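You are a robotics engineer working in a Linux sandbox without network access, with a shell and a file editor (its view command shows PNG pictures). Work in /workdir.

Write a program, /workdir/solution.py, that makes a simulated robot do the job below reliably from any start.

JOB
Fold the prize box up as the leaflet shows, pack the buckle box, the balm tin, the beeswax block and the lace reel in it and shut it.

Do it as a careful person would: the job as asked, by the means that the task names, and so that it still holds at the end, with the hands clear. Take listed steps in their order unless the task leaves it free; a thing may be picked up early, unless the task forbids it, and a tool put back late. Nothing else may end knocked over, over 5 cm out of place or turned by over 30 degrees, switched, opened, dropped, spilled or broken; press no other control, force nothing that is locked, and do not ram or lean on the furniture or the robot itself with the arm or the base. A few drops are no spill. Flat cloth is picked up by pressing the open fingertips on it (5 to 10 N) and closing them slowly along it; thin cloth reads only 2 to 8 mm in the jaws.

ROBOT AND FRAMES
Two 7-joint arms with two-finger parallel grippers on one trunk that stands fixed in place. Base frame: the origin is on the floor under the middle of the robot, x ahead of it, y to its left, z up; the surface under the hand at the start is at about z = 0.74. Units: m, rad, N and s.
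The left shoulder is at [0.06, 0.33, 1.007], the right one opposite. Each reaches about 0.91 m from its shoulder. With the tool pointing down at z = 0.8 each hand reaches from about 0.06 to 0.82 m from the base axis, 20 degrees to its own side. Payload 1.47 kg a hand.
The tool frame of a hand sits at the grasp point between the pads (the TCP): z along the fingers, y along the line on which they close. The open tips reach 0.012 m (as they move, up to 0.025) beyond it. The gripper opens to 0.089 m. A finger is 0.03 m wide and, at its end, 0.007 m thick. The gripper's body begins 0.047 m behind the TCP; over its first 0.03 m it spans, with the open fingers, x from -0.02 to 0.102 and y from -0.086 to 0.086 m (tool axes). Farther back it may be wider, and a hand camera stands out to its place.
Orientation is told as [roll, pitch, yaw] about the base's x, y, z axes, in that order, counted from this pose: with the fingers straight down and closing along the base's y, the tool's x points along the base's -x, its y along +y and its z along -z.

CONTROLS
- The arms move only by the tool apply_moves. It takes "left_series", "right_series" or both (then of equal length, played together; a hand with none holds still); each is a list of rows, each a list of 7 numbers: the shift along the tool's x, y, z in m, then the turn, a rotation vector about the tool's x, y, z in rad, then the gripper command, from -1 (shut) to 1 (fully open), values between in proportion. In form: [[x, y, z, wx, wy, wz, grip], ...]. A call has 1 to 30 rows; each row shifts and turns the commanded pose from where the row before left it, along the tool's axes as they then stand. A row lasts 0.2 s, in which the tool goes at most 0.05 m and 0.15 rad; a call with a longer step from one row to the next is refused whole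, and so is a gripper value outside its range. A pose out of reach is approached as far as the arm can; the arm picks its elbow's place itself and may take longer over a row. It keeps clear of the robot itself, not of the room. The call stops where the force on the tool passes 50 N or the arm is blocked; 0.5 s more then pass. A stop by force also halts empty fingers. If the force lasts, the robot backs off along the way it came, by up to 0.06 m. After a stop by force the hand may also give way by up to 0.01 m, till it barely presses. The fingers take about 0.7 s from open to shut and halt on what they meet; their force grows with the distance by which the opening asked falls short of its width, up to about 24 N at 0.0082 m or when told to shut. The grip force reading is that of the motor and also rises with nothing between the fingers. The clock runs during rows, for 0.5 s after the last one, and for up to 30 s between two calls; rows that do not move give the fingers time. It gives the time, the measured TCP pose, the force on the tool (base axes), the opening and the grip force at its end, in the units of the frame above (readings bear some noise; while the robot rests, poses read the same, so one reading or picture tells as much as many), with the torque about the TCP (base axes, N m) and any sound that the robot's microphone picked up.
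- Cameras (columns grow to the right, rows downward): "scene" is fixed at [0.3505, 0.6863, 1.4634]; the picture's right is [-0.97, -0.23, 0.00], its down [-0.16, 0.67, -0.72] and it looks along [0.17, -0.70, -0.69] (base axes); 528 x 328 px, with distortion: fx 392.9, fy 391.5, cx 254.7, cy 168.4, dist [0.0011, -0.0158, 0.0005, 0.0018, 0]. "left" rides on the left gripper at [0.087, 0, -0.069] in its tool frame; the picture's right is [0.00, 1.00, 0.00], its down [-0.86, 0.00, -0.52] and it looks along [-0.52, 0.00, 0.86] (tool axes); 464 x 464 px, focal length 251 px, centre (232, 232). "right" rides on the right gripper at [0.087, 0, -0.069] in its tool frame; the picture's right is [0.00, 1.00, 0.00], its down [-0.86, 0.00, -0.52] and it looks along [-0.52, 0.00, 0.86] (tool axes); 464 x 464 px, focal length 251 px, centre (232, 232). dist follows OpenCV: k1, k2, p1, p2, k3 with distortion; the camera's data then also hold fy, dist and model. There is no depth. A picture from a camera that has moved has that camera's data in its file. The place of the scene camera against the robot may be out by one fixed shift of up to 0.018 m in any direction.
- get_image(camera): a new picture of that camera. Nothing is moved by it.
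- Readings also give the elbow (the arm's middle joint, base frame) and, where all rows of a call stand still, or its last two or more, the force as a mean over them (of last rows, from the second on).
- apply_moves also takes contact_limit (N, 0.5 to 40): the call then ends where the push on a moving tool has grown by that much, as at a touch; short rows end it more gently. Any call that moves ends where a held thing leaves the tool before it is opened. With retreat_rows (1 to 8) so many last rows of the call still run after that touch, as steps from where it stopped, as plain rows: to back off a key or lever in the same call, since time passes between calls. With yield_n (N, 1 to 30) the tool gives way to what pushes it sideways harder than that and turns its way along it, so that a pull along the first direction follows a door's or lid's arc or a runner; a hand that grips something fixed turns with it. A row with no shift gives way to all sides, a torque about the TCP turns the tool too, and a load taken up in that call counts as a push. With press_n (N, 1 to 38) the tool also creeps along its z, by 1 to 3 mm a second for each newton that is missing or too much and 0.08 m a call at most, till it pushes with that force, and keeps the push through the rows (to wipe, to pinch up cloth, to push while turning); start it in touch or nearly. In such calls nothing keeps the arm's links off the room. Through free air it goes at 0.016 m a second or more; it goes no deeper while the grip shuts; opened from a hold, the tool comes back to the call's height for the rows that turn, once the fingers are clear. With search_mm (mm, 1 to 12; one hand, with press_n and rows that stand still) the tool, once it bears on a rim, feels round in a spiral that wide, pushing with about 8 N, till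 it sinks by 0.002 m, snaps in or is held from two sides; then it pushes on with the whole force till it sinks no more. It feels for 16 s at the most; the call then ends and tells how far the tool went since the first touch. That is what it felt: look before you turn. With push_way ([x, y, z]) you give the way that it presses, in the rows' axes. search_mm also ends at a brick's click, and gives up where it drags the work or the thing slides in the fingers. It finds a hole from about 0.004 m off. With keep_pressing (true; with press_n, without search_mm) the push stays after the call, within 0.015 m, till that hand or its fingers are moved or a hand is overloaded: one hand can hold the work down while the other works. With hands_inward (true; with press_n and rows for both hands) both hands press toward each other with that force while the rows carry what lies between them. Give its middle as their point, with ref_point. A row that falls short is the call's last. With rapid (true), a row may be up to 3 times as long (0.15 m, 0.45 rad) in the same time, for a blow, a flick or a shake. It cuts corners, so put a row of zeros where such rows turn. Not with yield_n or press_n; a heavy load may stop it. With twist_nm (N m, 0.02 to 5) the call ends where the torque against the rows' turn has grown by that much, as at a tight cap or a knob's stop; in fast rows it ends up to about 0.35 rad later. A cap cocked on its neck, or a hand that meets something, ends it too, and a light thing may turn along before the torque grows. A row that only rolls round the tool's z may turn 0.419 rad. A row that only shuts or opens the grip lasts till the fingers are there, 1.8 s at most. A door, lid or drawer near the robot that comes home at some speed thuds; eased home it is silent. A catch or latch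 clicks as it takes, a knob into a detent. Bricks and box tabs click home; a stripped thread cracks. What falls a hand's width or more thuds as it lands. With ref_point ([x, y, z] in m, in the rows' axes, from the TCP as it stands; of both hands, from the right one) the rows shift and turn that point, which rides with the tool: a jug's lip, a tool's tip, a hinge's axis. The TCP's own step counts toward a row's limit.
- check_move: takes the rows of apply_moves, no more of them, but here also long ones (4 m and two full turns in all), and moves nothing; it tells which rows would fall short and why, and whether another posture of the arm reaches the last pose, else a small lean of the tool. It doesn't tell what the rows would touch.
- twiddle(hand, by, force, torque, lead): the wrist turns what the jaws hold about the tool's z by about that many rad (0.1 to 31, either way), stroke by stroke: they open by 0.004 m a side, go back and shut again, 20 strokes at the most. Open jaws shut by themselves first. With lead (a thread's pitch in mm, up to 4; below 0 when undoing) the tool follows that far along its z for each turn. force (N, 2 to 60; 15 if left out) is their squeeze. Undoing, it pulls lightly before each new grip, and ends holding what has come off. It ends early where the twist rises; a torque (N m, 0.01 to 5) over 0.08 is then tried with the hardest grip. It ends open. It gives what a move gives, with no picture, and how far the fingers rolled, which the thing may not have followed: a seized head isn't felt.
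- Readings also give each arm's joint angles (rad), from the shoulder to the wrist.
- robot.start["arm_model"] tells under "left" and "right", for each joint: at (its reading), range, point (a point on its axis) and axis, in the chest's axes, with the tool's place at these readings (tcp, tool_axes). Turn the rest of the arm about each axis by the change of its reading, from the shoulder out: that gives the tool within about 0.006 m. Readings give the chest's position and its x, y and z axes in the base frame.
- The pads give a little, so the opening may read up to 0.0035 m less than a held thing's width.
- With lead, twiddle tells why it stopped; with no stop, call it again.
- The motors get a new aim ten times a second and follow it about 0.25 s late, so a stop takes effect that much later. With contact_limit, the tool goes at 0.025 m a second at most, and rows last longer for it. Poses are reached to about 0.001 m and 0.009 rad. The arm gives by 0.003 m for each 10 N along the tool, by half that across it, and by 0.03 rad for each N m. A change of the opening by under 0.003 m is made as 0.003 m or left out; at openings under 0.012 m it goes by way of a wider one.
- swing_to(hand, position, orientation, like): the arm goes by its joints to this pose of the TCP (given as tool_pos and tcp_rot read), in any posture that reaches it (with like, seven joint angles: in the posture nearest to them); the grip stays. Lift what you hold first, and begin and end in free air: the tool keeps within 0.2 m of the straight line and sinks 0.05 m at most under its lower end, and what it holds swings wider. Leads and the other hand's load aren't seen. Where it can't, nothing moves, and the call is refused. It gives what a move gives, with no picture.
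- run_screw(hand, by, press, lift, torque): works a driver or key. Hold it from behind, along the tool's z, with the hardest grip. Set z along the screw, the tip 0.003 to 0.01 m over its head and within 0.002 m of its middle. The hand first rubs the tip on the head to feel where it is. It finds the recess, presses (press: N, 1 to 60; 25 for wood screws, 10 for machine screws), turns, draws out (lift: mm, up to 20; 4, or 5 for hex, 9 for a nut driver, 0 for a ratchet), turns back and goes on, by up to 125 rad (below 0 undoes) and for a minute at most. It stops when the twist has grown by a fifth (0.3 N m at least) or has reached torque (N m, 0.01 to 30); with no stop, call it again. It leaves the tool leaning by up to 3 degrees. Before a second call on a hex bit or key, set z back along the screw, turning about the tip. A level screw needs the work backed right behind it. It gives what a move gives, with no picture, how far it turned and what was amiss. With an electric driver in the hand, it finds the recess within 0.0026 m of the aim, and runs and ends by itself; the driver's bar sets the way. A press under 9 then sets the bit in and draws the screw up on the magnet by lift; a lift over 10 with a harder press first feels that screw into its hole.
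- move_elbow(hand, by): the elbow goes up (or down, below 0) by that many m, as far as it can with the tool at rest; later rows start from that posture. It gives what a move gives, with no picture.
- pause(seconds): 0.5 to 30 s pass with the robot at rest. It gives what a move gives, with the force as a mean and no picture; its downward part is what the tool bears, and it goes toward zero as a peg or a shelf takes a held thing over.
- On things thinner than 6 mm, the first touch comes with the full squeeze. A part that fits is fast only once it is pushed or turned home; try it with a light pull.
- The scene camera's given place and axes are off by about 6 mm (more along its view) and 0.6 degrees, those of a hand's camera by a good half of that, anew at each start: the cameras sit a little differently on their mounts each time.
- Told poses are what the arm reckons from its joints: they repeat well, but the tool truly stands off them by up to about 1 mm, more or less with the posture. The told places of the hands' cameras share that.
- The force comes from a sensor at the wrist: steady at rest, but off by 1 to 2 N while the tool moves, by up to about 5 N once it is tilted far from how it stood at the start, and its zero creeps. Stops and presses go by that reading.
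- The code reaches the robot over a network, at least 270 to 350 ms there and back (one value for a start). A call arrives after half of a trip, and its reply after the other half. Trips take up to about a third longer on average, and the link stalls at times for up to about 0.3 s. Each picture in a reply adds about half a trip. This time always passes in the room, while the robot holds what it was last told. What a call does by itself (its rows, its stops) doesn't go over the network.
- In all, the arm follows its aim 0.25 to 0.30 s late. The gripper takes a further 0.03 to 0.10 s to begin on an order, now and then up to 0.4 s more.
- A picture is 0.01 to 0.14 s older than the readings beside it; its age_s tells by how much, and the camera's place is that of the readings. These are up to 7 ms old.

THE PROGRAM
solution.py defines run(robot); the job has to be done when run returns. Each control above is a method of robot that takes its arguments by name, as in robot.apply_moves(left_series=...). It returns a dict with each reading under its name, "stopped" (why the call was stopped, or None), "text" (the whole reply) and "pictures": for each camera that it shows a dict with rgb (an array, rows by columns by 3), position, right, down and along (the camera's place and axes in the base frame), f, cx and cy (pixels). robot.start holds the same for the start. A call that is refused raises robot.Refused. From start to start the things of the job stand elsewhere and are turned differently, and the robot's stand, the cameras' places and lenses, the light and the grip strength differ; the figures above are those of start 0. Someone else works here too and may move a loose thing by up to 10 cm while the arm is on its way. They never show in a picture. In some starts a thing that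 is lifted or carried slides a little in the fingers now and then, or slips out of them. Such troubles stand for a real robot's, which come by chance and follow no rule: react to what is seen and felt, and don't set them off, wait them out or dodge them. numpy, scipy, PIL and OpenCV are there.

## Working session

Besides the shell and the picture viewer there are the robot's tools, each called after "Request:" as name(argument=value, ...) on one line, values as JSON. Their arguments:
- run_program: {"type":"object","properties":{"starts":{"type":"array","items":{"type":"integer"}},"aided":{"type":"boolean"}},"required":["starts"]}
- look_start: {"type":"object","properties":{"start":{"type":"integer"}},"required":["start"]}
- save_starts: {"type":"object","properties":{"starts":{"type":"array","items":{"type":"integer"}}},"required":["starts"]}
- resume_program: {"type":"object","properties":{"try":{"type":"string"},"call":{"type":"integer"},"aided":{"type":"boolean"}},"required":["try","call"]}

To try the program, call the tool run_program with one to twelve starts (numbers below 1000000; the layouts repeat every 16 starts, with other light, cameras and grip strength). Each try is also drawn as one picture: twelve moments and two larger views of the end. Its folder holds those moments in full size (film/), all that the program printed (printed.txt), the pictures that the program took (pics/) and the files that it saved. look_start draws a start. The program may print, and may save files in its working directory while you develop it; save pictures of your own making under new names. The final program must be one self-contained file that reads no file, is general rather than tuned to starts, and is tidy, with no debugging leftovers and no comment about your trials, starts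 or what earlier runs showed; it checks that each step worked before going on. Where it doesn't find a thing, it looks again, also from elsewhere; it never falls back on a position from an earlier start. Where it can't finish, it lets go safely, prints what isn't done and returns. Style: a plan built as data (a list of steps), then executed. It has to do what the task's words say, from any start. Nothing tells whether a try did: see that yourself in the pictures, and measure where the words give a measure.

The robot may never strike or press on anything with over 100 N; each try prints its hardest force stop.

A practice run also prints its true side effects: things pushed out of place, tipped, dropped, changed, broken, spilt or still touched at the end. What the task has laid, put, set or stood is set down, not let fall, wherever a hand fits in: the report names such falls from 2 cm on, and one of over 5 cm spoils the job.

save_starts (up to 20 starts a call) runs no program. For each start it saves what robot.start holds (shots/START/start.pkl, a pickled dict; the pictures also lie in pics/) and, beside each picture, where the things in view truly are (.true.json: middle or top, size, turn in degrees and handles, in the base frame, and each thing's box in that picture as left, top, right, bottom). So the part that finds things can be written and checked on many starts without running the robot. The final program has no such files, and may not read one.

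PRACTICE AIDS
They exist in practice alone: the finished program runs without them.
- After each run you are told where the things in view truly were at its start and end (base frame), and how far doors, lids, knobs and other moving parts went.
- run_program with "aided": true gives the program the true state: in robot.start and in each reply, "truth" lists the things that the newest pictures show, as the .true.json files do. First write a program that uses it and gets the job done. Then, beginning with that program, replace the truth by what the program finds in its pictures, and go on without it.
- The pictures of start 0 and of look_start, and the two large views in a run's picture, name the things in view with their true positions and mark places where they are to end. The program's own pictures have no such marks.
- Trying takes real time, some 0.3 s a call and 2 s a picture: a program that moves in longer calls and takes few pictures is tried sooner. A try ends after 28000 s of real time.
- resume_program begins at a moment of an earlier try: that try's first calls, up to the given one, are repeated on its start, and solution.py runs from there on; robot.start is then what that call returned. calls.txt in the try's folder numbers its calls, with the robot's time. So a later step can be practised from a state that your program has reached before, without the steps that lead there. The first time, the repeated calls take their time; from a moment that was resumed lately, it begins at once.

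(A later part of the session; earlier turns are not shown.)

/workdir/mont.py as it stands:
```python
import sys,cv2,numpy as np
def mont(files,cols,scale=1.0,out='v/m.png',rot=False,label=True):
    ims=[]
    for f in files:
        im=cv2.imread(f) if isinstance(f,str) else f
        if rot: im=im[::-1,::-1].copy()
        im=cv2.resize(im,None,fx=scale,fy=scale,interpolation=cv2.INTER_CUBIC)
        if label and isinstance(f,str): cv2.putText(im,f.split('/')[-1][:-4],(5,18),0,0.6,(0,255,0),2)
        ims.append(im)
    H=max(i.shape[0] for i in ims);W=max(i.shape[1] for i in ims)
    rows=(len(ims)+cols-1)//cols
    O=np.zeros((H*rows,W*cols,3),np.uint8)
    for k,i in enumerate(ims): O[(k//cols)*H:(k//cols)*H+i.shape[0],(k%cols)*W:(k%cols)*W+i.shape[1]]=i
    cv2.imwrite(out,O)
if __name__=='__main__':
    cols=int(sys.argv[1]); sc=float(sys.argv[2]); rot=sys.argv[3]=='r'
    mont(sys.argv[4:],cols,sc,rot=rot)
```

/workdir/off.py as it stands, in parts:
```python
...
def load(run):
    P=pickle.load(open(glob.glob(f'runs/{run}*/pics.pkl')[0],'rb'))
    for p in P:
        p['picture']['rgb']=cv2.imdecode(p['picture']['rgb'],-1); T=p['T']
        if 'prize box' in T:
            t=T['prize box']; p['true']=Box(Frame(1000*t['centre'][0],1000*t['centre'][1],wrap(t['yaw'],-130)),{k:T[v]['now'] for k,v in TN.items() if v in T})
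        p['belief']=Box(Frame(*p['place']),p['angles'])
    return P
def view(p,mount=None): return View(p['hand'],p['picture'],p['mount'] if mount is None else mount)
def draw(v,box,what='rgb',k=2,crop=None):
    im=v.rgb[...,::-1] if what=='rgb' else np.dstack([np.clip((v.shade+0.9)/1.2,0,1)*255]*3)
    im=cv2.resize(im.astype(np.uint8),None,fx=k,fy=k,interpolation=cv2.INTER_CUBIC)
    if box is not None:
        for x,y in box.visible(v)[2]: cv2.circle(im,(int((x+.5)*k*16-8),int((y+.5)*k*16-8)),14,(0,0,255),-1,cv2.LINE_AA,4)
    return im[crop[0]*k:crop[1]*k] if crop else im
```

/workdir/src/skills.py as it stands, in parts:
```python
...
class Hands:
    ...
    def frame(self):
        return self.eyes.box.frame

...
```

```bash
cd /workdir; cat src/route.py src/job.py src/dev.py off.py
```

```text
def placed(places, points):
    """Where points of the box's frame lie on the table, for many places (x, y, yaw) of the box at once."""
    (x, y), c, s = np.transpose(points), cos(places[..., 2:]), sin(places[..., 2:])
    return np.stack([places[..., :1] + c * x - s * y, places[..., 1:2] + s * x + c * y], -1)


def stretch(hand, wrists):
    return np.linalg.norm(wrists - SHOULDER[hand], axis=-1).max(-1) - REACH


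class Station:
    """How the box has to stand for some steps: its yaw, the room around it and where the wrists must get."""

    def __init__(self, yaws, area, wrists, overhang=None):
        self.yaws, self.wrists, self.overhang = yaws, wrists, overhang
        rim = np.vstack([np.linspace(a, b, 10, endpoint=False) for a, b in zip(area, area[1:] + area[:1])])
        self.area = np.vstack([rim, 0.5 * rim[::5]])

    def wants(self, ground, places):
        """By how many mm each need is missed at these places."""
        low, _, high = self.yaws
        wants = [-ground.room(placed(places, self.area)).min(-1),
                 ground.edge + 20 - placed(places, PANELS["base"][3])[..., 0].min(-1),
                 4 * np.maximum(low - places[..., 2], places[..., 2] - high)]
        for hand, points in self.wrists.items():
            wrists = placed(places, points)
            wants += [stretch(hand, wrists), 125 - wrists[..., 0].min(-1)]
        if self.overhang:
            wants.append(placed(places, [self.overhang])[..., 0, 0] - ground.edge)
        return np.array(wants)

    def goal(self, ground, frame):
        """The best place for the box, or None if it stands well enough."""
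        low, best, high = self.yaws
        places = np.stack(np.meshgrid(np.arange(280, 600, 6.0), np.arange(-400, 120, 8.0), range(low, high, 4)), -1)
        places = places.reshape(-1, 3)
        wants = self.wants(ground, places)
        cost = (np.maximum(wants + 20, 0) ** 2).sum(0) / 20 + 0.4 * abs(places[:, 2] - best)
        choice = (cost + 0.05 * np.linalg.norm(places[:, :2] - frame.origin[:2], axis=1)).argmin()
        return None if self.wants(ground, frame.place).max() < max(0, wants[:, choice].max() + 8) else places[choice]


def route(ground, box, goal):
    """Places on the way to the goal, bowed so that the box keeps clear of things and stays on the table."""
    start, outline = box.frame.place, box.frame.local(box.marks())[::4, :2]
    s = np.linspace(0, 1, 25)[:, None]
    bows = np.array([(x, y, share * (goal - start)[2]) for x in range(-60, 61, 20) for y in range(-160, 41, 20)
                     for share in (-0.25, 0, 0.25)])
    ways = start + s * (goal - start) + 4 * s * (1 - s) * bows[:, None]
    wants = [20 - ground.room(placed(ways, outline)).min(-1), ground.edge + 90 - ways[..., 0],
             stretch("left", placed(ways, [(0, -73)]))]
    return ways[((np.maximum(wants, 0) ** 2).sum(0).mean(1) + 0.2 * np.linalg.norm(bows, axis=1)).argmin()]


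def paced(places):
    """The same way in even steps, one for each row."""
    steps = abs(np.diff(places, axis=0))
    gone = np.hstack([0, np.cumsum(np.hypot(*steps[:, :2].T) + 3.3 * steps[:, 2] + 1e-6)])
    marks = np.linspace(0, gone[-1], int(gone[-1] / 15) + 2)[1:]
    return np.transpose([np.interp(marks, gone, column) for column in places.T])


FRONT_NEAR = Station((-118, -90, -70), strip(-175, 175, -190, 150)[:3] + [(140, 320), (-140, 320), (-175, 150)],
                     {"left": [(-114, 0), (-75, 128), (-50, -50), (-150, 125)], "right": [(114, 0), (0, -242), (150, 125)]},
                     overhang=(0, -158))
LID_FAR = Station((-118, -90, -70), [(-110, -100), (110, -100), (180, 190), (140, 320), (-140, 320), (-180, 190)],
                  {"left": [(-114, 205), (-150, 212), (0, -73)], "right": [(114, 205), (150, 212)]})
LID_RIGHT = Station((-200, -180, -156), [(-110, -125), (110, -125), (140, 250), (40, 370), (-40, 370), (-140, 250)],
                    {"left": [(0, -190), (-45, 35), (45, 35), (0, 123)], "right": [(0, 485), (0, 50), (125, 60)]})


EARS = 55       # an ear turned this far is pushed the rest of the way by its wall
LOCKED = dict.fromkeys(["front wall", "wall top", "inner wall", "left side", "right side", "left front ear",
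                        "right front ear"], 90)
Step = namedtuple("Step", "name station act done states")


def fold_step(name, station, act, wanted, tried=range(0, 126, 5)):
    """A step that is done when the panels rest within the wanted angles."""
    return Step(name, station, act, lambda eyes: all(low <= eyes.box.angles[panel] <= high
                                                     for panel, (low, high) in wanted.items()),
                [[{panel: angle} for angle in tried] for panel in wanted])


def pack_step(thing):
    def packed(eyes):
        seen, frame = eyes.things[thing], eyes.box.frame
        return seen and np.all(abs(frame.local(seen.place)[:2] - (0, 4)) + thing.extent(seen.yaw - frame.yaw, np.eye(2))
                               < (85, 67))

    return Step("pack the " + thing.name, LID_RIGHT, lambda hands: hands.pack(thing), packed, [])


PLAN = [
    *[fold_step(f"fold up the {h} side", FRONT_NEAR, lambda hands, h=h: hands.raise_side(h), {h + " side": (84, 110)})
      for h in ("right", "left")],
    *[fold_step(f"turn in the {h} ears", FRONT_NEAR, lambda hands, h=h: hands.turn_ears(h),
                {h + " front ear": (EARS, 110), h + " back ear": (EARS, 110)}, (-20, 0, 15, 30, 45, 83)) for h in HANDS],
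    Step("roll the front over and lock its tabs", FRONT_NEAR, Hands.lock_front,
         lambda eyes: eyes.box.angles["inner wall"] == 90,
         [[{"front wall": wall, "wall top": top, "inner wall": inner} for wall in range(0, 73, 8)
           for top, inner in ((0, 0), (25, 0), (55, 5), (30, 60))]]),
    fold_step("raise the back wall", LID_RIGHT, Hands.raise_back, {"back wall": (18, 90)}, range(0, 70, 3)),
    fold_step("lay the lid back", LID_RIGHT, Hands.lay_back, {"back wall": (-5, 13)}, range(0, 50, 3)),
    *[fold_step(f"fold up the {h} wing", LID_FAR, lambda hands, h=h: hands.raise_wing(h), {h + " wing": (88, 115)})
      for h in ("right", "left")],
    fold_step("fold up the flap", LID_RIGHT, Hands.raise_flap, {"flap": (58, 100)}),
    fold_step("raise the lid", LID_RIGHT, Hands.raise_back, {"back wall": (18, 90)}, range(0, 70, 3)),
    *map(pack_step, THINGS),
    Step("shut the lid", LID_RIGHT, Hands.shut, lambda eyes: eyes.box.angles["back wall"] + eyes.box.angles["lid"] > 172,
         [[{"back wall": wall, "lid": lid} for wall in range(0, 91, 10) for lid in range(0, 91, 10)]]),
]


class Job:
    def __init__(self, robot):
        self.arms = Arms(robot)
        self.eyes = Eyes(self.arms)
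        self.eyes.bent = {}
        self.hands = Hands(self.arms, self.eyes)
        self.calibrated = False

    def bring(self, station):
        """Slides the box to where the step can be done."""
        eyes = self.eyes
        for _ in range(5):
            goal = station.goal(eyes.ground, eyes.box.frame)
            if goal is None:
                return
            slide = self.hands.swing if eyes.box.angles["inner wall"] == 90 else self.hands.drag
            slide(route(eyes.ground, eyes.box, goal))
            eyes.look()
        raise Trouble("the box does not come to its place")

    def do(self, step):
        """Tries the step till the pictures show it done."""
        eyes, sure = self.eyes, True
        for _ in range(5):
            try:
                if not sure:
                    self.hands.let_go()
                    eyes.look(step.states) if eyes.ground else None
                    if eyes.ground and step.done(eyes):
                        return True
                sure = False
                if not eyes.ground:
                    eyes.survey()
                self.bring(step.station)
                if not self.calibrated:
                    eyes.calibrate()
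                    self.calibrated = True
                step.act(self.hands)
                eyes.look(step.states)
                if step.done(eyes):
                    return True
                sure = True
                print(step.name + ": not done yet")
            except (Trouble, self.arms.robot.Refused) as trouble:
                print(f"{step.name}: {trouble}")
        return False


def run(robot):
    job = Job(robot)
    for i, step in enumerate(PLAN):
        if not job.do(step):
            print("Not done:", "; ".join(left.name for left in PLAN[i:]))
            break


import pickle, zlib, base64, inspect, time
np.set_printoptions(suppress=True,linewidth=200,precision=1)
SH={'right side':'RS','left side':'LS','right front ear':'RFE','left front ear':'LFE','right back ear':'RBE','left back ear':'LBE','front wall':'FW','wall top':'WT','inner wall':'IW','back wall':'BW','lid':'LID','flap':'FL','right wing':'RW','left wing':'LW'}
TN={k:'prize box '+{'flap':'lid flap','right wing':'right lid wing','left wing':'left lid wing'}.get(k,k) for k in SH}
DBG={'job':None,'T':{},'ang':{},'looks':[],'step':'','pics':[],'n':0,'log':open('moves.txt','w')}
GUIDE=False; RESUME=None; UNTIL=99
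def _truth(reply):
    for t in reply.get('truth') or []: DBG['T'][t['name']]=t
def _true_box():
    T=DBG['T']
    if 'prize box' not in T: return None
    t=T['prize box']; return Box(Frame(1000*t['centre'][0],1000*t['centre'][1],wrap(t['yaw'],-130)),{k:T[v]['now'] for k,v in TN.items() if v in T})
def _state():
    b=_true_box(); o=''
    if b is None: return o
    F=DBG['job'].eyes.box.frame; c=F.local(b.frame.origin); o+=f" box({c[0]:.0f},{c[1]:.0f}) {wrap(b.frame.yaw-F.yaw):.0f}/{DBG['T']['prize box'].get('tilt')}"
    for k,v in SH.items():
        if abs(b.angles[k]-DBG['ang'].get(k,0))>=1.5: o+=f" {v}={b.angles[k]:.0f}"; DBG['ang'][k]=b.angles[k]
    return o
def _log(o): DBG['log'].write(o+'\n'); DBG['log'].flush()
def _note(self,part):
    _truth(self.reply); F=DBG['job'].eyes.box.frame
    fr=[f for f in inspect.stack(0)[1:6] if f.function not in('move','_pause')][0]
    o=f"{DBG['n']} {fr.function} t={self.reply['clock']}"
    for h in HANDS:
        f=self.force(h)@F.axes; m=self.measured(h); c=self.pose[h]
        if h in part:
            t=F.local(m.tip); o+=f" {h[0].upper()}({t[0]:.0f},{t[1]:.0f},{t[2]:.0f}) e{np.linalg.norm(m.tip-c.tip):.0f}"
            if c.grip>-1 or self.width(h)>1: o+=f" w{self.width(h):.0f}"
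        if np.linalg.norm(f)>1.4: o+=f" {h[0]}F({f[0]:.0f},{f[1]:.0f},{f[2]:.0f})"
    notes=' | '.join(l for l in self.reply['text'].split('\n') if not l.startswith(('left_','right_','clock','chest','left joints','right joints')))
    notes=notes.replace("the force on the tool changed by as much as was asked; the commanded pose now lies on the row's line, as far along as the tool got",'touch')
    _log(o+_state()+' '+notes[:260])
    if notes and not notes.endswith('touch'): print('   !',fr.function,self.reply['clock'],notes[:200])
Arms.note=_note
_p0=Arms.pause
def _pause(self,seconds): _p0(self,seconds); self.note({})
Arms.pause=_pause
Hands.felt=lambda self,*a:_log('    felt '+' '.join(f'{v:.1f}' if v is not None else 'None' for v in a))
class _Robot:
    def __init__(self,r): self.r=r; self.start=r.start; self.Refused=r.Refused
    def __getattr__(self,k):
        def call(**a):
            out=getattr(self.r,k)(**a); DBG['n']+=1; _truth(out)
            if k=='get_image':
                p=dict(out['pictures'][a['camera']]); p['rgb']=cv2.imencode('.png',p['rgb'])[1]
                e=DBG['job'].eyes
                DBG['pics'].append(dict(hand=a['camera'],picture=p,mount=e.mounts.get(a['camera']),step=DBG['step'],n=DBG['n'],T=dict(DBG['T']),place=e.box.frame.place,angles=dict(e.box.angles),loose=list(e.loose),by=[f.function for f in inspect.stack(0)[1:6]]))
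            return out
        return call
def _looked(self,box,views):
    t=_true_box(); s=box.support(views,2); o=f"  look {DBG['n']} t={self.arms.reply['clock']:.0f} {box.frame.place.round()} s={s[0]/max(s[1],1):.2f}/{s[1]:.0f}"
    if t is not None:
        c=t.frame.local(box.frame.origin); o+=f" err({c[0]:.1f},{c[1]:.1f},{box.frame.yaw-t.frame.yaw:.1f})"
    for k,v in SH.items():
        if (t is not None and abs(t.angles[k]-box.angles[k])>6) or abs(box.angles[k]-DBG.setdefault('shown',{}).get(k,0))>3:
            o+=f" {v}={box.angles[k]:.0f}"+(f"/{t.angles[k]:.0f}" if t is not None else ''); DBG['shown'][k]=box.angles[k]
    bad=t is not None and (np.hypot(*c[:2])>6 or abs(box.frame.yaw-t.frame.yaw)>2 or any(abs(t.angles[k]-box.angles[k])>(8 if k in self.loose and 'ear' not in k else 40) for k in SH))
    if GUIDE and bad:
        locked=t.angles['inner wall']>80
        box.__init__(t.frame,{**t.angles,**(LOCKED if locked else {})}); o+=' GUIDED'
    print(o); _log(o)
Eyes.looked=_looked
def _save(job,i):
    e=job.eyes
    S=dict(i=i,pose={h:(p.tip,p.heading,p.lean,p.grip) for h,p in job.arms.pose.items()},zero=job.arms.zero,mounts=e.mounts,place=e.box.frame.place,angles=e.box.angles,loose=e.loose,bent=dict(e.bent),cal=job.calibrated,n=DBG['n'],
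           things={t.name:tuple(s) if s else None for t,s in e.things.items()},ground=e.ground and (e.ground.edge,e.ground.map.clip(-120,120).astype(np.int8)))
    open('states.txt','a').write(f"{i} {DBG['n']} "+base64.b64encode(zlib.compress(pickle.dumps(S))).decode()+'\n')
def _load(job):
    S=pickle.loads(zlib.decompress(base64.b64decode(RESUME))); e=job.eyes
    job.arms.pose={h:Pose(*p) for h,p in S['pose'].items()}; job.arms.zero=S['zero']; e.mounts=S['mounts']; e.box=Box(Frame(*S['place']),S['angles']); e.loose=S['loose']; e.bent=S['bent']; job.calibrated=S['cal']; DBG['n']=S['n']
    e.things={t:S['things'][t.name] and Sighting(*S['things'][t.name]) for t in THINGS}
    e.ground=Ground.__new__(Ground); e.ground.edge,e.ground.map=S['ground'][0],S['ground'][1].astype(float)
    return S['i']
_i0=Job.__init__; _do0=Job.do; _run0=run
def _init(self,robot):
    _i0(self,robot); DBG['job']=self; DBG['first']=_load(self) if RESUME else 0
def _do(self,step):
    i=[s is step for s in PLAN].index(True)
    if i<DBG['first']: return True
    _save(self,i)
    if i>UNTIL: raise StopIteration
    DBG['step']=step.name; o=f"[{i}] {step.name} (call {DBG['n']})"; print(o); _log(o)
    return _do0(self,step)
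Job.__init__=_init; Job.do=_do
def run(robot):
    _truth(robot.start)
    try: _run0(_Robot(robot))
    except StopIteration: pass
    finally: pickle.dump(DBG['pics'],open('pics.pkl','wb'))
for f in ('motion','see','route','skills','job'): exec(open(f'src/{f}.py').read())
import pickle,glob,time,sys
from mont import mont
np.set_printoptions(precision=1,suppress=True,linewidth=200)
SH={'right side':'RS','left side':'LS','right front ear':'RFE','left front ear':'LFE','right back ear':'RBE','left back ear':'LBE','front wall':'FW','wall top':'WT','inner wall':'IW','back wall':'BW','lid':'LID','flap':'FL','right wing':'RW','left wing':'LW'}
TN={k:'prize box '+{'flap':'lid flap','right wing':'right lid wing','left wing':'left lid wing'}.get(k,k) for k in SH}
def load(run):
    P=pickle.load(open(glob.glob(f'runs/{run}*/pics.pkl')[0],'rb'))
    for p in P:
        p['picture']['rgb']=cv2.imdecode(p['picture']['rgb'],-1); T=p['T']
        if 'prize box' in T:
            t=T['prize box']; p['true']=Box(Frame(1000*t['centre'][0],1000*t['centre'][1],wrap(t['yaw'],-130)),{k:T[v]['now'] for k,v in TN.items() if v in T})
        p['belief']=Box(Frame(*p['place']),p['angles'])
    return P
def view(p,mount=None): return View(p['hand'],p['picture'],p['mount'] if mount is None else mount)
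def draw(v,box,what='rgb',k=2,crop=None):
    im=v.rgb[...,::-1] if what=='rgb' else np.dstack([np.clip((v.shade+0.9)/1.2,0,1)*255]*3)
    im=cv2.resize(im.astype(np.uint8),None,fx=k,fy=k,interpolation=cv2.INTER_CUBIC)
    if box is not None:
        for x,y in box.visible(v)[2]: cv2.circle(im,(int((x+.5)*k*16-8),int((y+.5)*k*16-8)),14,(0,0,255),-1,cv2.LINE_AA,4)
    return im[crop[0]*k:crop[1]*k] if crop else im
```

```bash
cd /workdir; cat src/skills.py
```

```text
ACROSS = {"left": 450, "right": 90}     # headings at which the jaws close along the box's x
ALONG = {"left": 540, "right": 0}       # and along its y, with the camera away from the other hand
FRONT, BACK = (0, -76.5), (0, 76.5)


def skin(hinge, out, *panels, off=0.0):
    """Follows (length, fold) pairs from a hinge on the table; gives the point on the outer face and its normal."""
    point, angle = vec(*hinge[:2], 1.5), 0.0
    for length, fold in panels:
        angle += fold
        point = point + length * (cos(angle) * way(out) + sin(angle) * UP)
    normal = sin(angle) * way(out) - cos(angle) * UP
    return point + (1.5 + off) * normal, normal


class Hands:
    """What the hands can do to the box and the things, wherever the eyes last saw them."""

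    def __init__(self, arms, eyes):
        self.arms, self.eyes, self.move = arms, eyes, arms.move

    @property
    def frame(self):
        return self.eyes.box.frame

    def angle(self, panel):
        return self.eyes.box.angles[panel]

    def expect(self, angles):
        """Tells the eyes how these panels should now stand, and that they may spring."""
        self.eyes.box = self.eyes.box.folded(angles)
        self.eyes.loose = list(dict.fromkeys(self.eyes.loose + list(angles)))

    def travel(self, hand, goal, z=None):
        return self.arms.travel(hand, goal, z or self.eyes.box.top + 25)

    def press(self, poses, force, **meanwhile):
        """Sets shut fingers down on the card and has them push with that force."""
        self.move({**meanwhile, **{hand: self.travel(hand, pose) + at(30, pose.moved(25 * UP)) + at(8, pose.moved(5 * UP))
                                   for hand, pose in poses.items()}})
        rest = {hand: self.arms.force(hand)[2] for hand in poses}
        deeper = dict.fromkeys(poses, 5 + force / 3.5)
        for _ in range(4):
            self.move({hand: at(4, self.arms.pose[hand].moved(-mm * UP)) for hand, mm in deeper.items()})
            deeper = {hand: min(6, (force + rest[hand] - self.arms.force(hand)[2]) / 2.5) for hand in poses}
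            if max(deeper.values()) < 0.06 * force:
                break

    def hold(self, hand, spot, lean, heading, force, **meanwhile):
        self.press({hand: self.frame.touch((*spot, 3), UP, heading, lean)}, force, **meanwhile)

    def drag(self, places):
        """Slides the open blank along under a finger tip of each hand, by a good part of a quarter turn at most."""
        places = places[abs(places[:, 2] - places[0, 2]) < 72]
        middle, stands = Frame(*places[len(places) // 2]), {}
        for hand, spot in (("left", (-30, -20)), ("right", (55, 230))):
            heading = outward(hand, middle.point((*spot, 0))) - middle.yaw
            lean = next((lean for lean in range(8, 28, 2) if
                         stretch(hand, placed(places, [spot - WRIST * sin(lean) * way(heading)[:2]])).max() < 0), 28)
            stands[hand] = (*spot, 3), UP, heading, -lean * way(heading)
        self.press({hand: self.frame.touch(*stand) for hand, stand in stands.items()}, 9)
        sunk = {hand: self.arms.pose[hand].tip - self.frame.touch(*stand).tip for hand, stand in stands.items()}
        self.move({hand: at(1e3, *[Frame(*place).touch(*stand).moved(sunk[hand]) for place in paced(places)])
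                   for hand, stand in stands.items()})
        self.eyes.box = Box(Frame(*places[-1]), self.eyes.box.angles)
        self.move({hand: at(4, self.arms.pose[hand].at_height(12)) for hand in HANDS})

    def pinch(self, **meanwhile):
        """The left hand takes the box by its front wall."""
        pose = self.frame.pose((0, -73.2, 18), ALONG["left"], grip=grip_for(36))
        self.move({"left": self.travel("left", pose) + at(20, pose), **meanwhile})
        self.move({"left": at(5, pose.but(grip=grip_for(18)), *[pose.but(grip=-1)] * 3)})
        if not 1.5 < self.arms.width("left") < 14:
            raise Trouble("the front wall is not between the fingers")

    def unpinch(self):
        pose = self.arms.pose["left"].but(grip=grip_for(36))
        self.move({"left": at(5, pose, pose, pose) + at(25, pose.at_height(75))})

    def swing(self, places):
        """Slides the box along by its front wall."""
        self.pinch(right=self.travel("right", Pose((330, -480, TABLE + 200), 45)))
        self.move({"left": at(1e3, *[Frame(*place).pose((0, -73.2, 18.5), ALONG["left"]) for place in paced(places)])},
                  laden=True)
        self.eyes.box = Box(Frame(*places[-1]), self.eyes.box.angles)
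        self.unpinch()

    def catch(self, hand, pad, edge, out, push, holder, lying=True):
        """Feels with the outer pad for the edge of a panel while the other hand holds the box.

        Gives how far out of its place the edge was felt, and how far beyond it the pad is now aimed."""
        arms, u, other = self.arms, way(out), OTHER[hand]
        start = pad(edge + 8 * u)
        self.hold(other, *holder, **{hand: self.travel(hand, start) + at(30, start.moved(25 * UP))})
        rest, width = arms.force(hand), (start.grip + 1) * 44.35
        self.move({hand: at(8, start.moved(7 * UP)) + at(3, start),
                   other: at(2, arms.pose[other].moved(arms.force(other) * (1, 1, 0) / 2.6))})
        if not lying:
            return 0.0, 3.0
        edge, aim = edge + UP * max(0, (arms.force(hand) - rest)[2] - 4) / 3.3, -2.0
        for _ in range(5):
            self.move({hand: at(3, pad(edge + 8 * u), pad(edge + aim * u)) if aim == -2 else at(3, pad(edge + aim * u))})
            felt = (arms.force(hand) - rest) @ self.frame.axes @ u
            if felt > push - 1.5:
                bite = (arms.measured(hand).tip - arms.pose[hand].tip) @ self.frame.axes @ u + (arms.width(hand) - width) / 2
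                self.felt(aim + bite, bite)
                return aim + bite, bite
            aim -= min(4, (push - felt) / 2)
        raise Trouble("no edge was felt")

    def felt(self, *a):
        pass

    def fold(self, panel, hand, heading, hinge, length, push, holder, top, seconds):
        """Turns a lying panel up with the open fingers, then bends it over to `top` so that it stays standing."""
        frame, out, hinge = self.frame, PANELS[panel][2], vec(*hinge, 0)

        def pad(p, width=50, lean=4.5):
            return frame.pad(p, heading, out, width, lean)

        def under(angle, r, width=50):
            return pad(skin(hinge, out, (r, angle))[0], width, np.interp(angle, [30, 72, 110], [4.5, 18, 24]))

        def arc(end):
            return at(5, *[under(a, length - np.interp(a, [50, 72], [bite, 4])) for a in np.linspace(5, end, 9)])

        if self.angle(panel) < 40:
            edge = hinge + length * way(out) - UP
            shift, bite = self.catch(hand, pad, edge, out, push, holder, self.angle(panel) < 10)
            hinge, edge, r = hinge + shift * way(out), edge + shift * way(out), length - 12
            for _ in range(3):      # a first lift by friction leaves the edge high enough to get under it
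                self.move({hand: arc(50) + at(8, under(36, length + 5), pad(edge + 6 * way(out) + 6 * UP))
                           + at(3, pad(edge + 3 * way(out)), pad(edge - bite * way(out)))})
                self.move({hand: arc(72)})
                if np.linalg.norm(self.arms.force(hand)) > 2:
                    break
                bite += 1.5
            else:
                raise Trouble("the " + panel + " slips off the finger")
            self.move({hand: at(5, under(78, r))})
            self.move({hand: at(8, *[under(a, r, np.interp(a, [80, 120], [50, 26])) for a in (85, 95, 105, 115)])
                       + at(10, under(100, r + 6, 26), under(85, length + 3, 26), under(80, length + 15, 26))})
            self.move({hand: at(10, self.arms.pose[hand].but(grip=-1))})
        else:
            self.hold(OTHER[hand], *holder)
        self.crease(hand, heading, hinge, out, length - 10, top, seconds)

    def crease(self, hand, heading, hinge, out, r, top, seconds):
        """Bends a panel over with the shut fingers till their reading shows that it is at `top`, and keeps it there."""
        frame, angles = self.frame, np.arange(60, 180, 0.25)

        def behind(angle, off=0):
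            return frame.touch(*skin(hinge, out, (r, angle), off=off), heading,
                               way(out) * np.interp(angle, [90, 160], [22, 8]))

        def reached():
            pose = self.arms.measured(hand)
            nose = frame.local(pose.tip + NOSE @ pose.axes.T) - hinge - 1.5 * UP
            return np.interp(-1.2, [min(nose @ (sin(a) * way(out) - cos(a) * UP)) for a in angles], angles)

        aim = top + 4
        self.move({hand: self.travel(hand, behind(38, 6), 62) + at(20, behind(38, 6))})
        self.move({hand: at(10, *map(behind, np.linspace(50, top - 12, 8))) + at(3, behind(aim))})
        for _ in range(5):
            self.arms.pause(2)
            short = top - reached()
            self.felt(aim, top - short)
            if short < 1.5:
                break
            aim += min(4, 0.7 * short)
            self.move({hand: at(2, behind(aim))})
        self.arms.pause(seconds)
        self.move({hand: at(12, *map(behind, np.linspace(top, 64, 8)[1:])) + at(20, behind(55, 6), behind(55, 6).at_height(75))})

    def further(self, panel, goal, first):
        """How far to bend a panel for it to rest at the goal: `first` at first, then more by what is lacking."""
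        before = self.eyes.bent.get(panel)
        top = before + 1.2 * (goal - self.angle(panel)) if before and self.angle(panel) > 55 else before or first
        self.eyes.bent[panel] = min(top, 172)
        return self.eyes.bent[panel]

    def raise_side(self, hand):
        s, panel = SIGN[hand], hand + " side"
        self.fold(panel, hand, ACROSS[hand], (91.5 * s, 0), 49, 11, ((-20 * s, 0), (-22 * s, 0, 0), ALONG[OTHER[hand]], 24),
                  self.further(panel, 91, 152), 6)
        self.expect({panel: 91, hand + " front ear": -20, hand + " back ear": -20})

    def turn_ears(self, hand):
        """Sweeps both ears of a side round, from outside, with the shut fingers upright."""
        s, frame = SIGN[hand], self.frame

        def behind(end, angle, off=0):
            along, normal = vec(-s * sin(angle), end * cos(angle), 0), vec(s * cos(angle), end * sin(angle), 0)
            p = 36 * along + np.clip(3 * normal, -1, 1) * (SIDE, 13, 0)
            p += normal * (abs(normal) @ (SIDE, 13, 0) + 1.5 + off - p @ normal)
            return frame.pose(p + (92 * s, 73.2 * end, 14), ALONG[hand])

        ears = {end: hand + name for end, name in ((1, " back ear"), (-1, " front ear")) if self.angle(hand + name) < EARS}
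        self.hold(OTHER[hand], (-30 * s, 0), (-18 * s, 0, 0), ALONG[OTHER[hand]], 12,
                  **{hand: self.travel(hand, behind(max(ears), -35, 14))})
        for end, ear in ears.items():
            self.move({hand: self.travel(hand, behind(end, -35, 14)) + at(25, behind(end, -35, 14))})
            self.move({hand: at(12, *[behind(end, a) for a in np.linspace(-35, 152, 14)])})
            self.arms.pause(3)
            self.move({hand: at(20, *[behind(end, a) for a in (130, 110, 90, 70, 60)]) + at(30, behind(end, 60).at_height(75))})
            self.eyes.box = self.eyes.box.folded({ear: 83})

    def square(self):
        """Nudges both sides upright, since their ears drag on the card."""
        def beside(hand, angle, off=0):
            return self.frame.touch(*skin((91.5 * SIGN[hand], 0), OUT[hand], (40, angle), off=off), ALONG[hand],
                                    14 * way(OUT[hand]))

        self.move({h: self.travel(h, beside(h, 60, 8)) + at(25, beside(h, 60, 8)) for h in HANDS})
        self.move({h: at(6, beside(h, 75), *[beside(h, 90)] * 3) for h in HANDS})
        self.move({h: at(10, beside(h, 70, 4)) + at(25, beside(h, 70, 4).at_height(80)) for h in HANDS})

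    def lift_front(self, holder):
        """Takes the front by its edge, which overhangs the table, stands it up and starts the fold at its top."""
        frame = self.frame

        def pad(p, width=56):
            return frame.pad(p, ALONG["right"], 270, width, 13)

        shift, _ = self.catch("right", pad, vec(0, -178, -3), 270, 7, holder, self.angle("front wall") < 6)
        hinge = (0, -76 - shift)

        def outer(wall, top, inner, r):
            return skin(hinge, 270, (49, wall), (6.7, top), (r, inner))[0]

        self.move({"right": at(6, *[pad(outer(wall, bend, bend, 46) - 3 * vec(0, -cos(wall), 1 + sin(wall)))
                                    for wall, bend in ((3, 3), (8, 7), (14, 10), (25, 11), (40, 11), (55, 11))])})
        self.move({"right": at(8, pad(outer(68, 6, 5, 36)), pad(outer(82, 6, 5, 36), 50))})
        self.move({"right": at(6, *[pad(outer(*k, 36), 40) for k in ((90, 8, 7), (92, 20, 10), (92, 35, 9), (92, 50, 8))])})
        self.arms.pause(1)
        self.move({"right": at(12, *[pad(outer(*k), 40) for k in ((80, 35, 3, 38), (60, 25, 2, 42), (52, 22, 2, 60))])})
        self.move({"right": at(10, self.arms.pose["right"].but(grip=-1))})
        self.expect({"front wall": 52, "wall top": 25})
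        return hinge

    def lock_front(self):
        """Rolls the front over the ears and down inside, and pushes it home till its tabs click into the base."""
        arms, frame, back = self.arms, self.frame, self.frame.axes[:, 1]
        holder = (22, 48), 27 * way(135), 495, 34
        self.square()
        if self.angle("front wall") < 30:
            hinge = self.lift_front(holder)
        else:
            hinge = FRONT
            self.hold("left", *holder)

        def on(wall, top, inner, r=35, off=0):
            lean = np.interp(wall + top + inner, [100, 180, 220], [16, 4, -2])
            return frame.touch(*skin((33, hinge[1]), 270, (49, wall), (6.7, top), (r, inner), off=off), 270, lean * way(270))

        first, held = on(46, 15, 0, off=6), arms.pose["left"]
        self.move({"right": self.travel("right", first, 125) + at(20, first)})
        self.move({"right": at(5, *[on(*k) for k in ((65, 28, 3), (85, 36, 6), (90, 50, 8), (90, 80, 10), (90, 90, 35),
                                                     (90, 90, 55, 42), (90, 90, 66, 44))])})
        for i in range(16):
            push, (_, y, z) = arms.force("right") @ back, frame.local(arms.measured("right").tip)
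            if push > 36 or y < hinge[1] + 23 or "click" in arms.reply["text"]:
                break
            self.move({"right": at(3, arms.pose["right"].moved(-3 * back + UP * (0.7 * np.clip(5 + 0.45 * i - z, -3, 3) - 0.3))),
                       "left": at(3, held.moved(0.35 * max(0, push - 3) * back))})
        self.move({"right": at(2, arms.pose["right"].at_height(-3)), "left": at(1, arms.pose["left"])})
        self.move({"right": at(3, arms.measured("right").at_height(-1).moved(-4 * back)), "left": at(1, held)})
        seat = frame.touch((-68, frame.local(arms.measured("right").tip)[1] - 19.5, 53), UP, ALONG["left"], (-28, 0, 0))
        self.move({"left": self.travel("left", seat.moved(100 * back), 85) + at(30, seat.at_height(85), seat.moved(14 * UP))
                   + at(4, seat.moved(-3 * UP))})
        for _ in range(6):
            if arms.force("left")[2] < 28:
                self.move({"left": at(3, arms.pose["left"].moved(-3 * UP))})
        self.move({"left": at(8, seat.at_height(85)), "right": at(2, arms.measured("right").moved(8 * back + 3 * UP))})
        self.eyes.box, self.eyes.loose = self.eyes.box.folded(LOCKED), []

    def behind_lid(self, wall, lid, off=0, end=144.5, r=120):
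        """Shut fingers against the outside of the lid: a wedge under its end while it is low, else on its face."""
        lean = (0, np.interp(wall + lid, [50, 100, 170], [38, 25, 12]), 0)
        if wall + lid < 52:
            return self.frame.pose(skin(BACK, 90, (49.5, wall), (end, lid))[0] + (0, off, 0), 180, lean,
                                   by=(0, -13, -np.interp(wall + lid, [6, 14], [8, 23])))
        return self.frame.touch(*skin(BACK, 90, (49.5, wall), (r, lid), off=off), 180, lean)

    def raise_back(self):
        """Tips the tray against the held back wall, so that the lid comes off the table, and pushes that upright."""
        arms, frame = self.arms, self.frame
        end, r = (144.5, 120) if self.angle("flap") > 45 else (183, 165)

        def tipped(angle):
            wall, normal = skin(BACK, 270, (149.7, angle), off=-18.5)
            return frame.pose(wall, ALONG["left"], (0, angle, 0))

        def behind(wall, lid, off=0):
            return self.behind_lid(wall, lid, off, end, r)

        self.pinch(right=self.travel("right", frame.pose((0, 200, 0), 180, (0, 36, 0))))
        self.hold("right", (0, 110), (0, 36, 0), 180, 10)
        self.move({"left": at(8, *map(tipped, (5, 10, 15, 20, 30, 38)))}, laden=True)
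        arms.pause(2)
        self.move({"left": at(15, *map(tipped, (30, 20, 10, 4, 0)))}, laden=True)
        self.move({"right": at(20, arms.pose["right"].moved(-110 * arms.pose["right"].axes[:, 2]))})
        self.move({"right": self.travel("right", behind(4, 0, 22), 120) + at(25, behind(4, 0, 22))})
        self.move({"right": at(12, *[behind(wall, min(wall / 15, 5)) for wall in (4, 9, 14, 25, 35, 45, 55, 65, 75, 85, 90)])})
        arms.pause(1)
        self.move({"right": at(25, *[behind(wall, 3) for wall in (70, 55, 40, 30)], behind(30, 5, 25),
                               behind(30, 5, 25).at_height(235))})
        self.expect({"back wall": 34})
        self.unpinch()

    def lay_back(self):
        """Presses the lid down again, so that its wings and flap can be folded on the table."""
        def inside(wall, off=0):
            point, normal = skin(BACK, 90, (159.5, wall), off=-3 - off)
            return self.frame.touch(point, -normal, 180, (0, -10, 0))

        self.pinch(right=self.travel("right", inside(60, 5), 235))
        self.move({"right": at(25, inside(60, 5)) + at(15, *map(inside, (50, 40, 30, 20, 10, 4))) + at(3, inside(0, -1))})
        self.arms.pause(8)
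        self.move({"right": at(20, inside(0, 140))})
        self.expect({"back wall": 6})
        self.unpinch()

    def raise_wing(self, hand):
        s, panel = SIGN[hand], hand + " wing"
        self.fold(panel, hand, ACROSS[hand], (87 * s, 212), 39, 14, ((-20 * s, 205), (-22 * s, 0, 0), ALONG[OTHER[hand]], 24),
                  self.further(panel, 94, 155), 6)
        self.expect({panel: 93})

    def raise_flap(self):
        self.fold("flap", "right", 180, (0, 269), 40, 14, ((0, 190), (0, -24, 0), ALONG["left"], 24),
                  self.further("flap", 70, 125), 2)
        self.expect({"flap": 70})

    def grasps(self, thing, seen):
        """Ways to take the thing, as (cost, heading, lean, whether the jaws close along its length)."""
        out = outward("left", seen.place)
        for quarter in range(4):
            heading = out if thing.round else wrap(seen.yaw + 90 + 90 * quarter, out)
            leans = [lean for lean in range(0, 28, 2)
                     if stretch("left", seen.place[None, :2] - WRIST * sin(lean) * way(heading)[:2]) < 0]
            if leans and abs(heading - 360) < 115:
                yield leans[0] + 12 * (quarter % 2) + 0.01 * abs(heading - 400), heading, leans[0], quarter % 2 == 0

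    def free_spot(self, thing, lengthwise):
        """The thing's spot in the box, or the nearest that leaves room for it and the fingers."""
        spots = np.stack(np.meshgrid(np.arange(-60, 61), np.arange(-40, 46)), -1).reshape(-1, 2)
        body = thing.size / 2
        jaws = vec(body[0] + 14, SIDE) if lengthwise else vec(SIDE, body[1] + 14)
        gaps = [((82, 64) - body - abs(spots - (0, 4))).min(1), ((87, 68) - jaws - abs(spots - (0, 2))).min(1)]
        for other, seen in self.eyes.things.items():
            if other is not thing and seen and self.eyes.in_tray(seen.place):
                apart = abs(spots - self.frame.local(seen.place)[:2]) - other.extent(seen.yaw - self.frame.yaw, np.eye(2))
                gaps += [(apart - body).max(1), (apart - jaws).max(1)]
        return spots[(np.minimum(np.min(gaps, 0), 4) - 0.02 * np.linalg.norm(spots - thing.spot, axis=1)).argmax()]

    def set_down(self, pose, width):
        """Lowers the held thing till it bears and lets it go; gives False, still holding, if it bears too high."""
        self.move({"left": self.travel("left", pose, 72) + at(15, pose.moved(24 * UP))}, laden=True)
        self.move({"left": at(4, pose.moved(-3 * UP))}, laden=True, contact_limit=3)
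        if self.arms.measured("left").tip[2] > pose.tip[2] + 14:
            return False
        pose = self.arms.pose["left"].but(grip=grip_for(width + 7))
        self.move({"left": at(3, pose, pose, pose) + at(20, pose.at_height(90))})
        return True

    def pack(self, thing):
        arms, eyes = self.arms, self.eyes
        seen = eyes.seek(thing)
        for _ in range(3):
            _, heading, lean, lengthwise = min(self.grasps(thing, seen), default=(None,) * 4)
            if heading is None:
                raise Trouble("the " + thing.name + " is out of reach")
            width = thing.size[0 if lengthwise else 1]

            def around(place, heading, opening):
                return Frame(*place[:2], 0).pose(UP * (place[2] - TABLE + 4 + SIDE * sin(lean)), heading, -lean * way(heading),
                                                 grip_for(opening), by=(0, 0, tips_beyond(width)))

            pick = around(seen.place, heading, width + 7 if eyes.in_tray(seen.place) else min(88, width + 24))
            self.move({"left": self.travel("left", pick, 72)})
            before, seen = seen, thing.find(eyes.view("left"), eyes.level)
            self.felt(*(seen.place - before.place)[:2] if seen else (99,), seen and seen.miss)
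            if seen and np.linalg.norm(seen.place - before.place) < 7:
                break
            eyes.things[thing] = seen or before
            seen = eyes.seek(thing)
        else:
            raise Trouble("the " + thing.name + " is not where it was seen")
        self.move({"left": at(15, pick.moved(26 * UP))})
        if not self.move({"left": at(5, pick)}, contact_limit=6):
            raise Trouble("the fingers met something on their way down")
        pick = pick.but(grip=grip_for(width - 10))
        self.move({"left": at(5, pick.but(grip=grip_for(width + 5)), pick, pick, pick)})
        if abs(arms.width("left") - width) > 5:
            raise Trouble("the " + thing.name + " is not between the fingers")
        spot = self.frame.point((*self.free_spot(thing, lengthwise), 3))
        if not self.set_down(around(spot, self.frame.yaw + (630 if lengthwise else 540), width - 10), width):
            self.set_down(pick, width)
            raise Trouble("the " + thing.name + " did not go down into the box")

    def shut(self):
        """The right hand brings the lid over; the left steadies the box and tucks the flap in behind the front wall."""
        arms, frame = self.arms, self.frame

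        def front(z, off=0, y=-78):
            return frame.touch((0, y - off, z), vec(0, -1, 0), 630, (0, -25, 0))

        def flap(lid, fold, r=31, off=0):
            return frame.touch(*skin(BACK, 90, (49.5, 90), (143, lid), (r, fold), off=off), 630, (0, -25, 0))

        def lid(wall, fold):
            return self.behind_lid(wall, fold, r=np.interp(fold, [10, 50], [120, 75]))

        first = self.behind_lid(min(30, self.angle("back wall") - 3), 2, 20)
        self.move({"right": self.travel("right", first, 215) + at(25, first),
                   "left": self.travel("left", front(40, 8), 90) + at(25, front(40, 8)) + at(4, front(40, 0.5))})
        self.move({"right": at(12, *[lid(*k) for k in ((32, 2), (45, 4), (60, 6), (75, 8), (88, 8), (91, 15), (92, 22),
                                                       (92, 30), (92, 38), (92, 46), (91, 54), (90, 62))])})
        ready = flap(62, 55, 31, 6)
        self.move({"left": at(12, front(40, 32), front(40, 32).at_height(ready.tip[2] - TABLE + 3), ready)})
        for tucks in (((62, 65), (62, 78)), ((62, 90), (63, 100)), ((66, 104, 29), (70, 104, 25))):
            self.move({"left": at(4, *[flap(*k) for k in tucks]), "right": at(3, lid(90, tucks[-1][0]))})
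        self.move({"right": at(2, lid(90, 78)), "left": at(3, front(67, 0, -64))})
        self.move({"left": at(6, front(67, 14), front(46, 14), front(46, 0.5))})
        self.move({"right": at(2, lid(90, 84), lid(90, 88), lid(90, 91.5))})
        arms.pause(6)
        self.move({"right": at(4, arms.pose["right"].moved(20 * UP)), "left": at(6, front(46, 15))})
        self.expect({"back wall": 88, "lid": 91})

    def let_go(self):
        """Opens the fingers a little where they hold something, and draws both hands back along their tools."""
        arms = self.arms
        if arms.width("left") > 25 and arms.pose["left"].grip < grip_for(arms.width("left") - 4):
            self.move({"left": at(5, arms.pose["left"].at_height(0))}, laden=True, contact_limit=3)
        poses = {hand: arms.measured(hand) for hand in HANDS}
        for hand, pose in poses.items():
            if pose.grip < grip_for(arms.width(hand) - 1):
                poses[hand] = pose.but(grip=min(1.0, grip_for(arms.width(hand) + 16)))
        self.move({hand: at(3, pose, pose, pose) + at(10, pose.moved(-pose.axes[:, 2] * max(0, TABLE + 90 - pose.tip[2])))
                   for hand, pose in poses.items()})
```

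```bash
cd /workdir; ls runs | tail -5; cat runs/049_start16*/printed.txt | cut -c1-220; cat mont.py
```

```text
047_start23
048_start16
049_start16
049_start17
049_start22
[0] fold up the right side (call 0)
  look 14 t=32 [435. -86. -99.] s=0.84/1011 err(-1.0,3.8,-0.3)
  look 22 t=48 [416. -87. -93.] s=0.84/1171 err(-0.6,4.3,0.4)
  look 48 t=121 [414. -86. -93.] s=0.84/1317 err(-0.2,2.1,0.1) RS=92/91 RFE=-24/-26 RBE=-27/-26
[1] fold up the left side (call 48)
  look 71 t=187 [414. -87. -93.] s=0.87/1625 err(-0.7,1.2,-0.1) LS=92/91 LFE=-28/-28 LBE=-27/-28
[2] turn in the left ears (call 71)
  look 83 t=232 [416. -87. -93.] s=0.85/1274 err(-1.0,1.5,-0.2) LS=88/87 LFE=85/84 LBE=84/83
[3] turn in the right ears (call 83)
  look 96 t=277 [416. -88. -93.] s=0.89/1122 err(-1.2,1.6,-0.2) RS=88/87 RFE=86/82 RBE=84/81
[4] roll the front over and lock its tabs (call 96)
   ! lock_front 353.5 heard: click, click
  look 136 t=372 [424. -89. -94.] s=0.73/1258 err(-1.2,8.9,0.2) RFE=90/90 LFE=90/90 FW=90/89 WT=90/84 IW=90/95 GUIDED
[5] raise the back wall (call 136)
  look 142 t=390 [ 413.  -87. -180.] s=0.99/1262 err(-2.4,-2.1,-0.1)
  look 160 t=440 [ 414.  -94. -181.] s=0.81/960 err(-2.5,5.8,-0.7) BW=46/34 GUIDED
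[6] lay the lid back (call 160)
  look 168 t=469 [ 414.  -95. -180.] s=0.71/1043 err(-2.7,6.7,-0.5) BW=17/3 LID=4/1 GUIDED
[7] fold up the right wing (call 168)
  look 174 t=486 [421. -85. -91.] s=0.71/1240 err(-1.5,8.9,-0.6) BW=1/3 GUIDED
fold up the right wing: no edge was felt
  look 187 t=512 [421. -85. -90.] s=0.72/1230 err(-1.1,9.2,-0.4) RW=100/1 GUIDED
fold up the right wing: no edge was felt
  look 200 t=539 [421. -84. -90.] s=0.70/1215 err(-1.9,9.3,-0.3) RW=100/1 GUIDED
  look 226 t=603 [422. -82. -91.] s=0.78/1217 err(-1.0,10.0,-0.6) RW=94/93 GUIDED
[8] fold up the left wing (call 226)
  look 251 t=672 [422. -83. -91.] s=0.92/1269 err(-1.2,9.5,0.3) LID=0/0 RW=89/93 LW=104/92 GUIDED
[9] fold up the flap (call 251)
  look 257 t=691 [ 413.  -94. -181.] s=0.92/1193 err(-2.9,5.9,-0.7) LW=88/92 GUIDED
  look 279 t=745 [ 414.  -94. -181.] s=0.91/1227 err(-2.7,6.0,-0.6) BW=8/6 FL=86/73 RW=93/93 LW=92/92 GUIDED
[10] raise the lid (call 279)
  look 295 t=791 [ 415.  -95. -180.] s=0.88/1046 err(-2.5,6.2,-0.5) BW=37/36 FL=73/73 RW=87/93 GUIDED
[11] pack the buckle box (call 295)
  look 307 t=818 [ 415.  -95. -181.] s=0.86/1025 err(-2.8,6.1,-0.6) BW=40/36 LID=4/4 RW=93/93 GUIDED
[12] pack the balm tin (call 307)
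   ! set_down 836.3 left hand out of reach, approached as far as the arm can: row 15 (row 15: joint 1 at its end (1 is at the shoulder); short by 0.011 m and 0.052 rad)
pack the balm tin: the left hand did not reach its place
   ! go 843.8 left hand out of reach, approached as far as the arm can: row 1 (row 1: joint 1 at its end (1 is at the shoulder); short by 0.024 m and 0.0 rad)
pack the balm tin: the left hand did not reach its place
   ! go 851.3 left hand out of reach, approached as far as the arm can: row 1 (row 1: joint 1 at its end (1 is at the shoulder); short by 0.007 m and 0.0 rad)
pack the balm tin: the left hand did not reach its place
pack the balm tin: row 1 steps farther than a row can; nothing moved
   ! go 875.5 left hand out of reach, approached as far as the arm can: row 1 (row 1: joint 1 at its end (1 is at the shoulder); short by 0.009 m and 0.0 rad)
pack the balm tin: the left hand did not reach its place
Not done: pack the balm tin; pack the beeswax block; pack the lace reel; shut the lid
import sys,cv2,numpy as np
def mont(files,cols,scale=1.0,out='v/m.png',rot=False,label=True):
    ims=[]
    for f in files:
        im=cv2.imread(f) if isinstance(f,str) else f
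        if rot: im=im[::-1,::-1].copy()
        im=cv2.resize(im,None,fx=scale,fy=scale,interpolation=cv2.INTER_CUBIC)
        if label and isinstance(f,str): cv2.putText(im,f.split('/')[-1][:-4],(5,18),0,0.6,(0,255,0),2)
        ims.append(im)
    H=max(i.shape[0] for i in ims);W=max(i.shape[1] for i in ims)
    rows=(len(ims)+cols-1)//cols
    O=np.zeros((H*rows,W*cols,3),np.uint8)
    for k,i in enumerate(ims): O[(k//cols)*H:(k//cols)*H+i.shape[0],(k%cols)*W:(k%cols)*W+i.shape[1]]=i
    cv2.imwrite(out,O)
if __name__=='__main__':
    cols=int(sys.argv[1]); sc=float(sys.argv[2]); rot=sys.argv[3]=='r'
    mont(sys.argv[4:],cols,sc,rot=rot)
```

```bash
cd /workdir; cat > t5.py <<'E'
exec(open('off.py').read())
P=load('049_start16')
for i,p in enumerate(P): print(i,p['n'],p['step'],p['hand'],p['by'][:3], p['true'].frame.place if 'true' in p else None)
ims=[]
for i,p in enumerate(P):
    if p['n'] in (136,142,160,168,174,226): ims.append(draw(view(p),p['true'],'rgb',2,(0,400)))
mont(ims,3,0.7)
E
python t5.py
```

```text
0 2 fold up the right side left ['view', 'survey', 'do'] [ 533.  -99. -129.]
1 3 fold up the right side right ['view', 'survey', 'do'] [ 533.  -99. -129.]
2 5 fold up the right side left ['view', 'survey', 'do'] [ 533.  -99. -129.]
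3 6 fold up the right side right ['view', 'survey', 'do'] [ 533.  -99. -129.]
4 14 fold up the right side right ['view', 'over_box', 'look'] [431. -86. -99.]
5 22 fold up the right side right ['view', 'over_box', 'look'] [412. -87. -93.]
6 24 fold up the right side left ['view', 'over_box', 'calibrate'] [412. -87. -93.]
7 26 fold up the right side right ['view', 'over_box', 'calibrate'] [412. -87. -93.]
8 28 fold up the right side right ['view', 'over_box', 'calibrate'] [412. -87. -93.]
9 48 fold up the right side right ['view', 'over_box', 'look'] [412. -86. -93.]
10 71 fold up the left side right ['view', 'over_box', 'look'] [413. -88. -93.]
11 83 turn in the left ears right ['view', 'over_box', 'look'] [414. -88. -93.]
12 96 turn in the right ears right ['view', 'over_box', 'look'] [414. -89. -93.]
13 136 roll the front over and lock its tabs right ['view', 'over_box', 'look'] [415. -90. -94.]
14 142 raise the back wall right ['view', 'over_box', 'look'] [ 411.  -89. -180.]
15 160 raise the back wall right ['view', 'over_box', 'look'] [ 411.  -88. -180.]
16 168 lay the lid back right ['view', 'over_box', 'look'] [ 411.  -88. -180.]
17 174 fold up the right wing right ['view', 'over_box', 'look'] [412. -87. -90.]
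18 187 fold up the right wing right ['view', 'over_box', 'look'] [412. -86. -90.]
19 200 fold up the right wing right ['view', 'over_box', 'look'] [412. -86. -90.]
20 226 fold up the right wing right ['view', 'over_box', 'look'] [412. -83. -90.]
21 251 fold up the left wing right ['view', 'over_box', 'look'] [413. -84. -91.]
22 257 fold up the flap right ['view', 'over_box', 'look'] [ 410.  -88. -180.]
23 279 fold up the flap right ['view', 'over_box', 'look'] [ 411.  -88. -180.]
24 295 raise the lid right ['view', 'over_box', 'look'] [ 412.  -89. -180.]
25 297 pack the buckle box left ['view', 'seek', 'pack'] [ 412.  -89. -180.]
26 299 pack the buckle box left ['view', 'pack', '<lambda>'] [ 412.  -89. -180.]
27 307 pack the buckle box right ['view', 'over_box', 'look'] [ 412.  -89. -180.]
28 309 pack the balm tin left ['view', 'seek', 'pack'] [ 412.  -89. -180.]
29 311 pack the balm tin left ['view', 'pack', '<lambda>'] [ 412.  -89. -180.]
```

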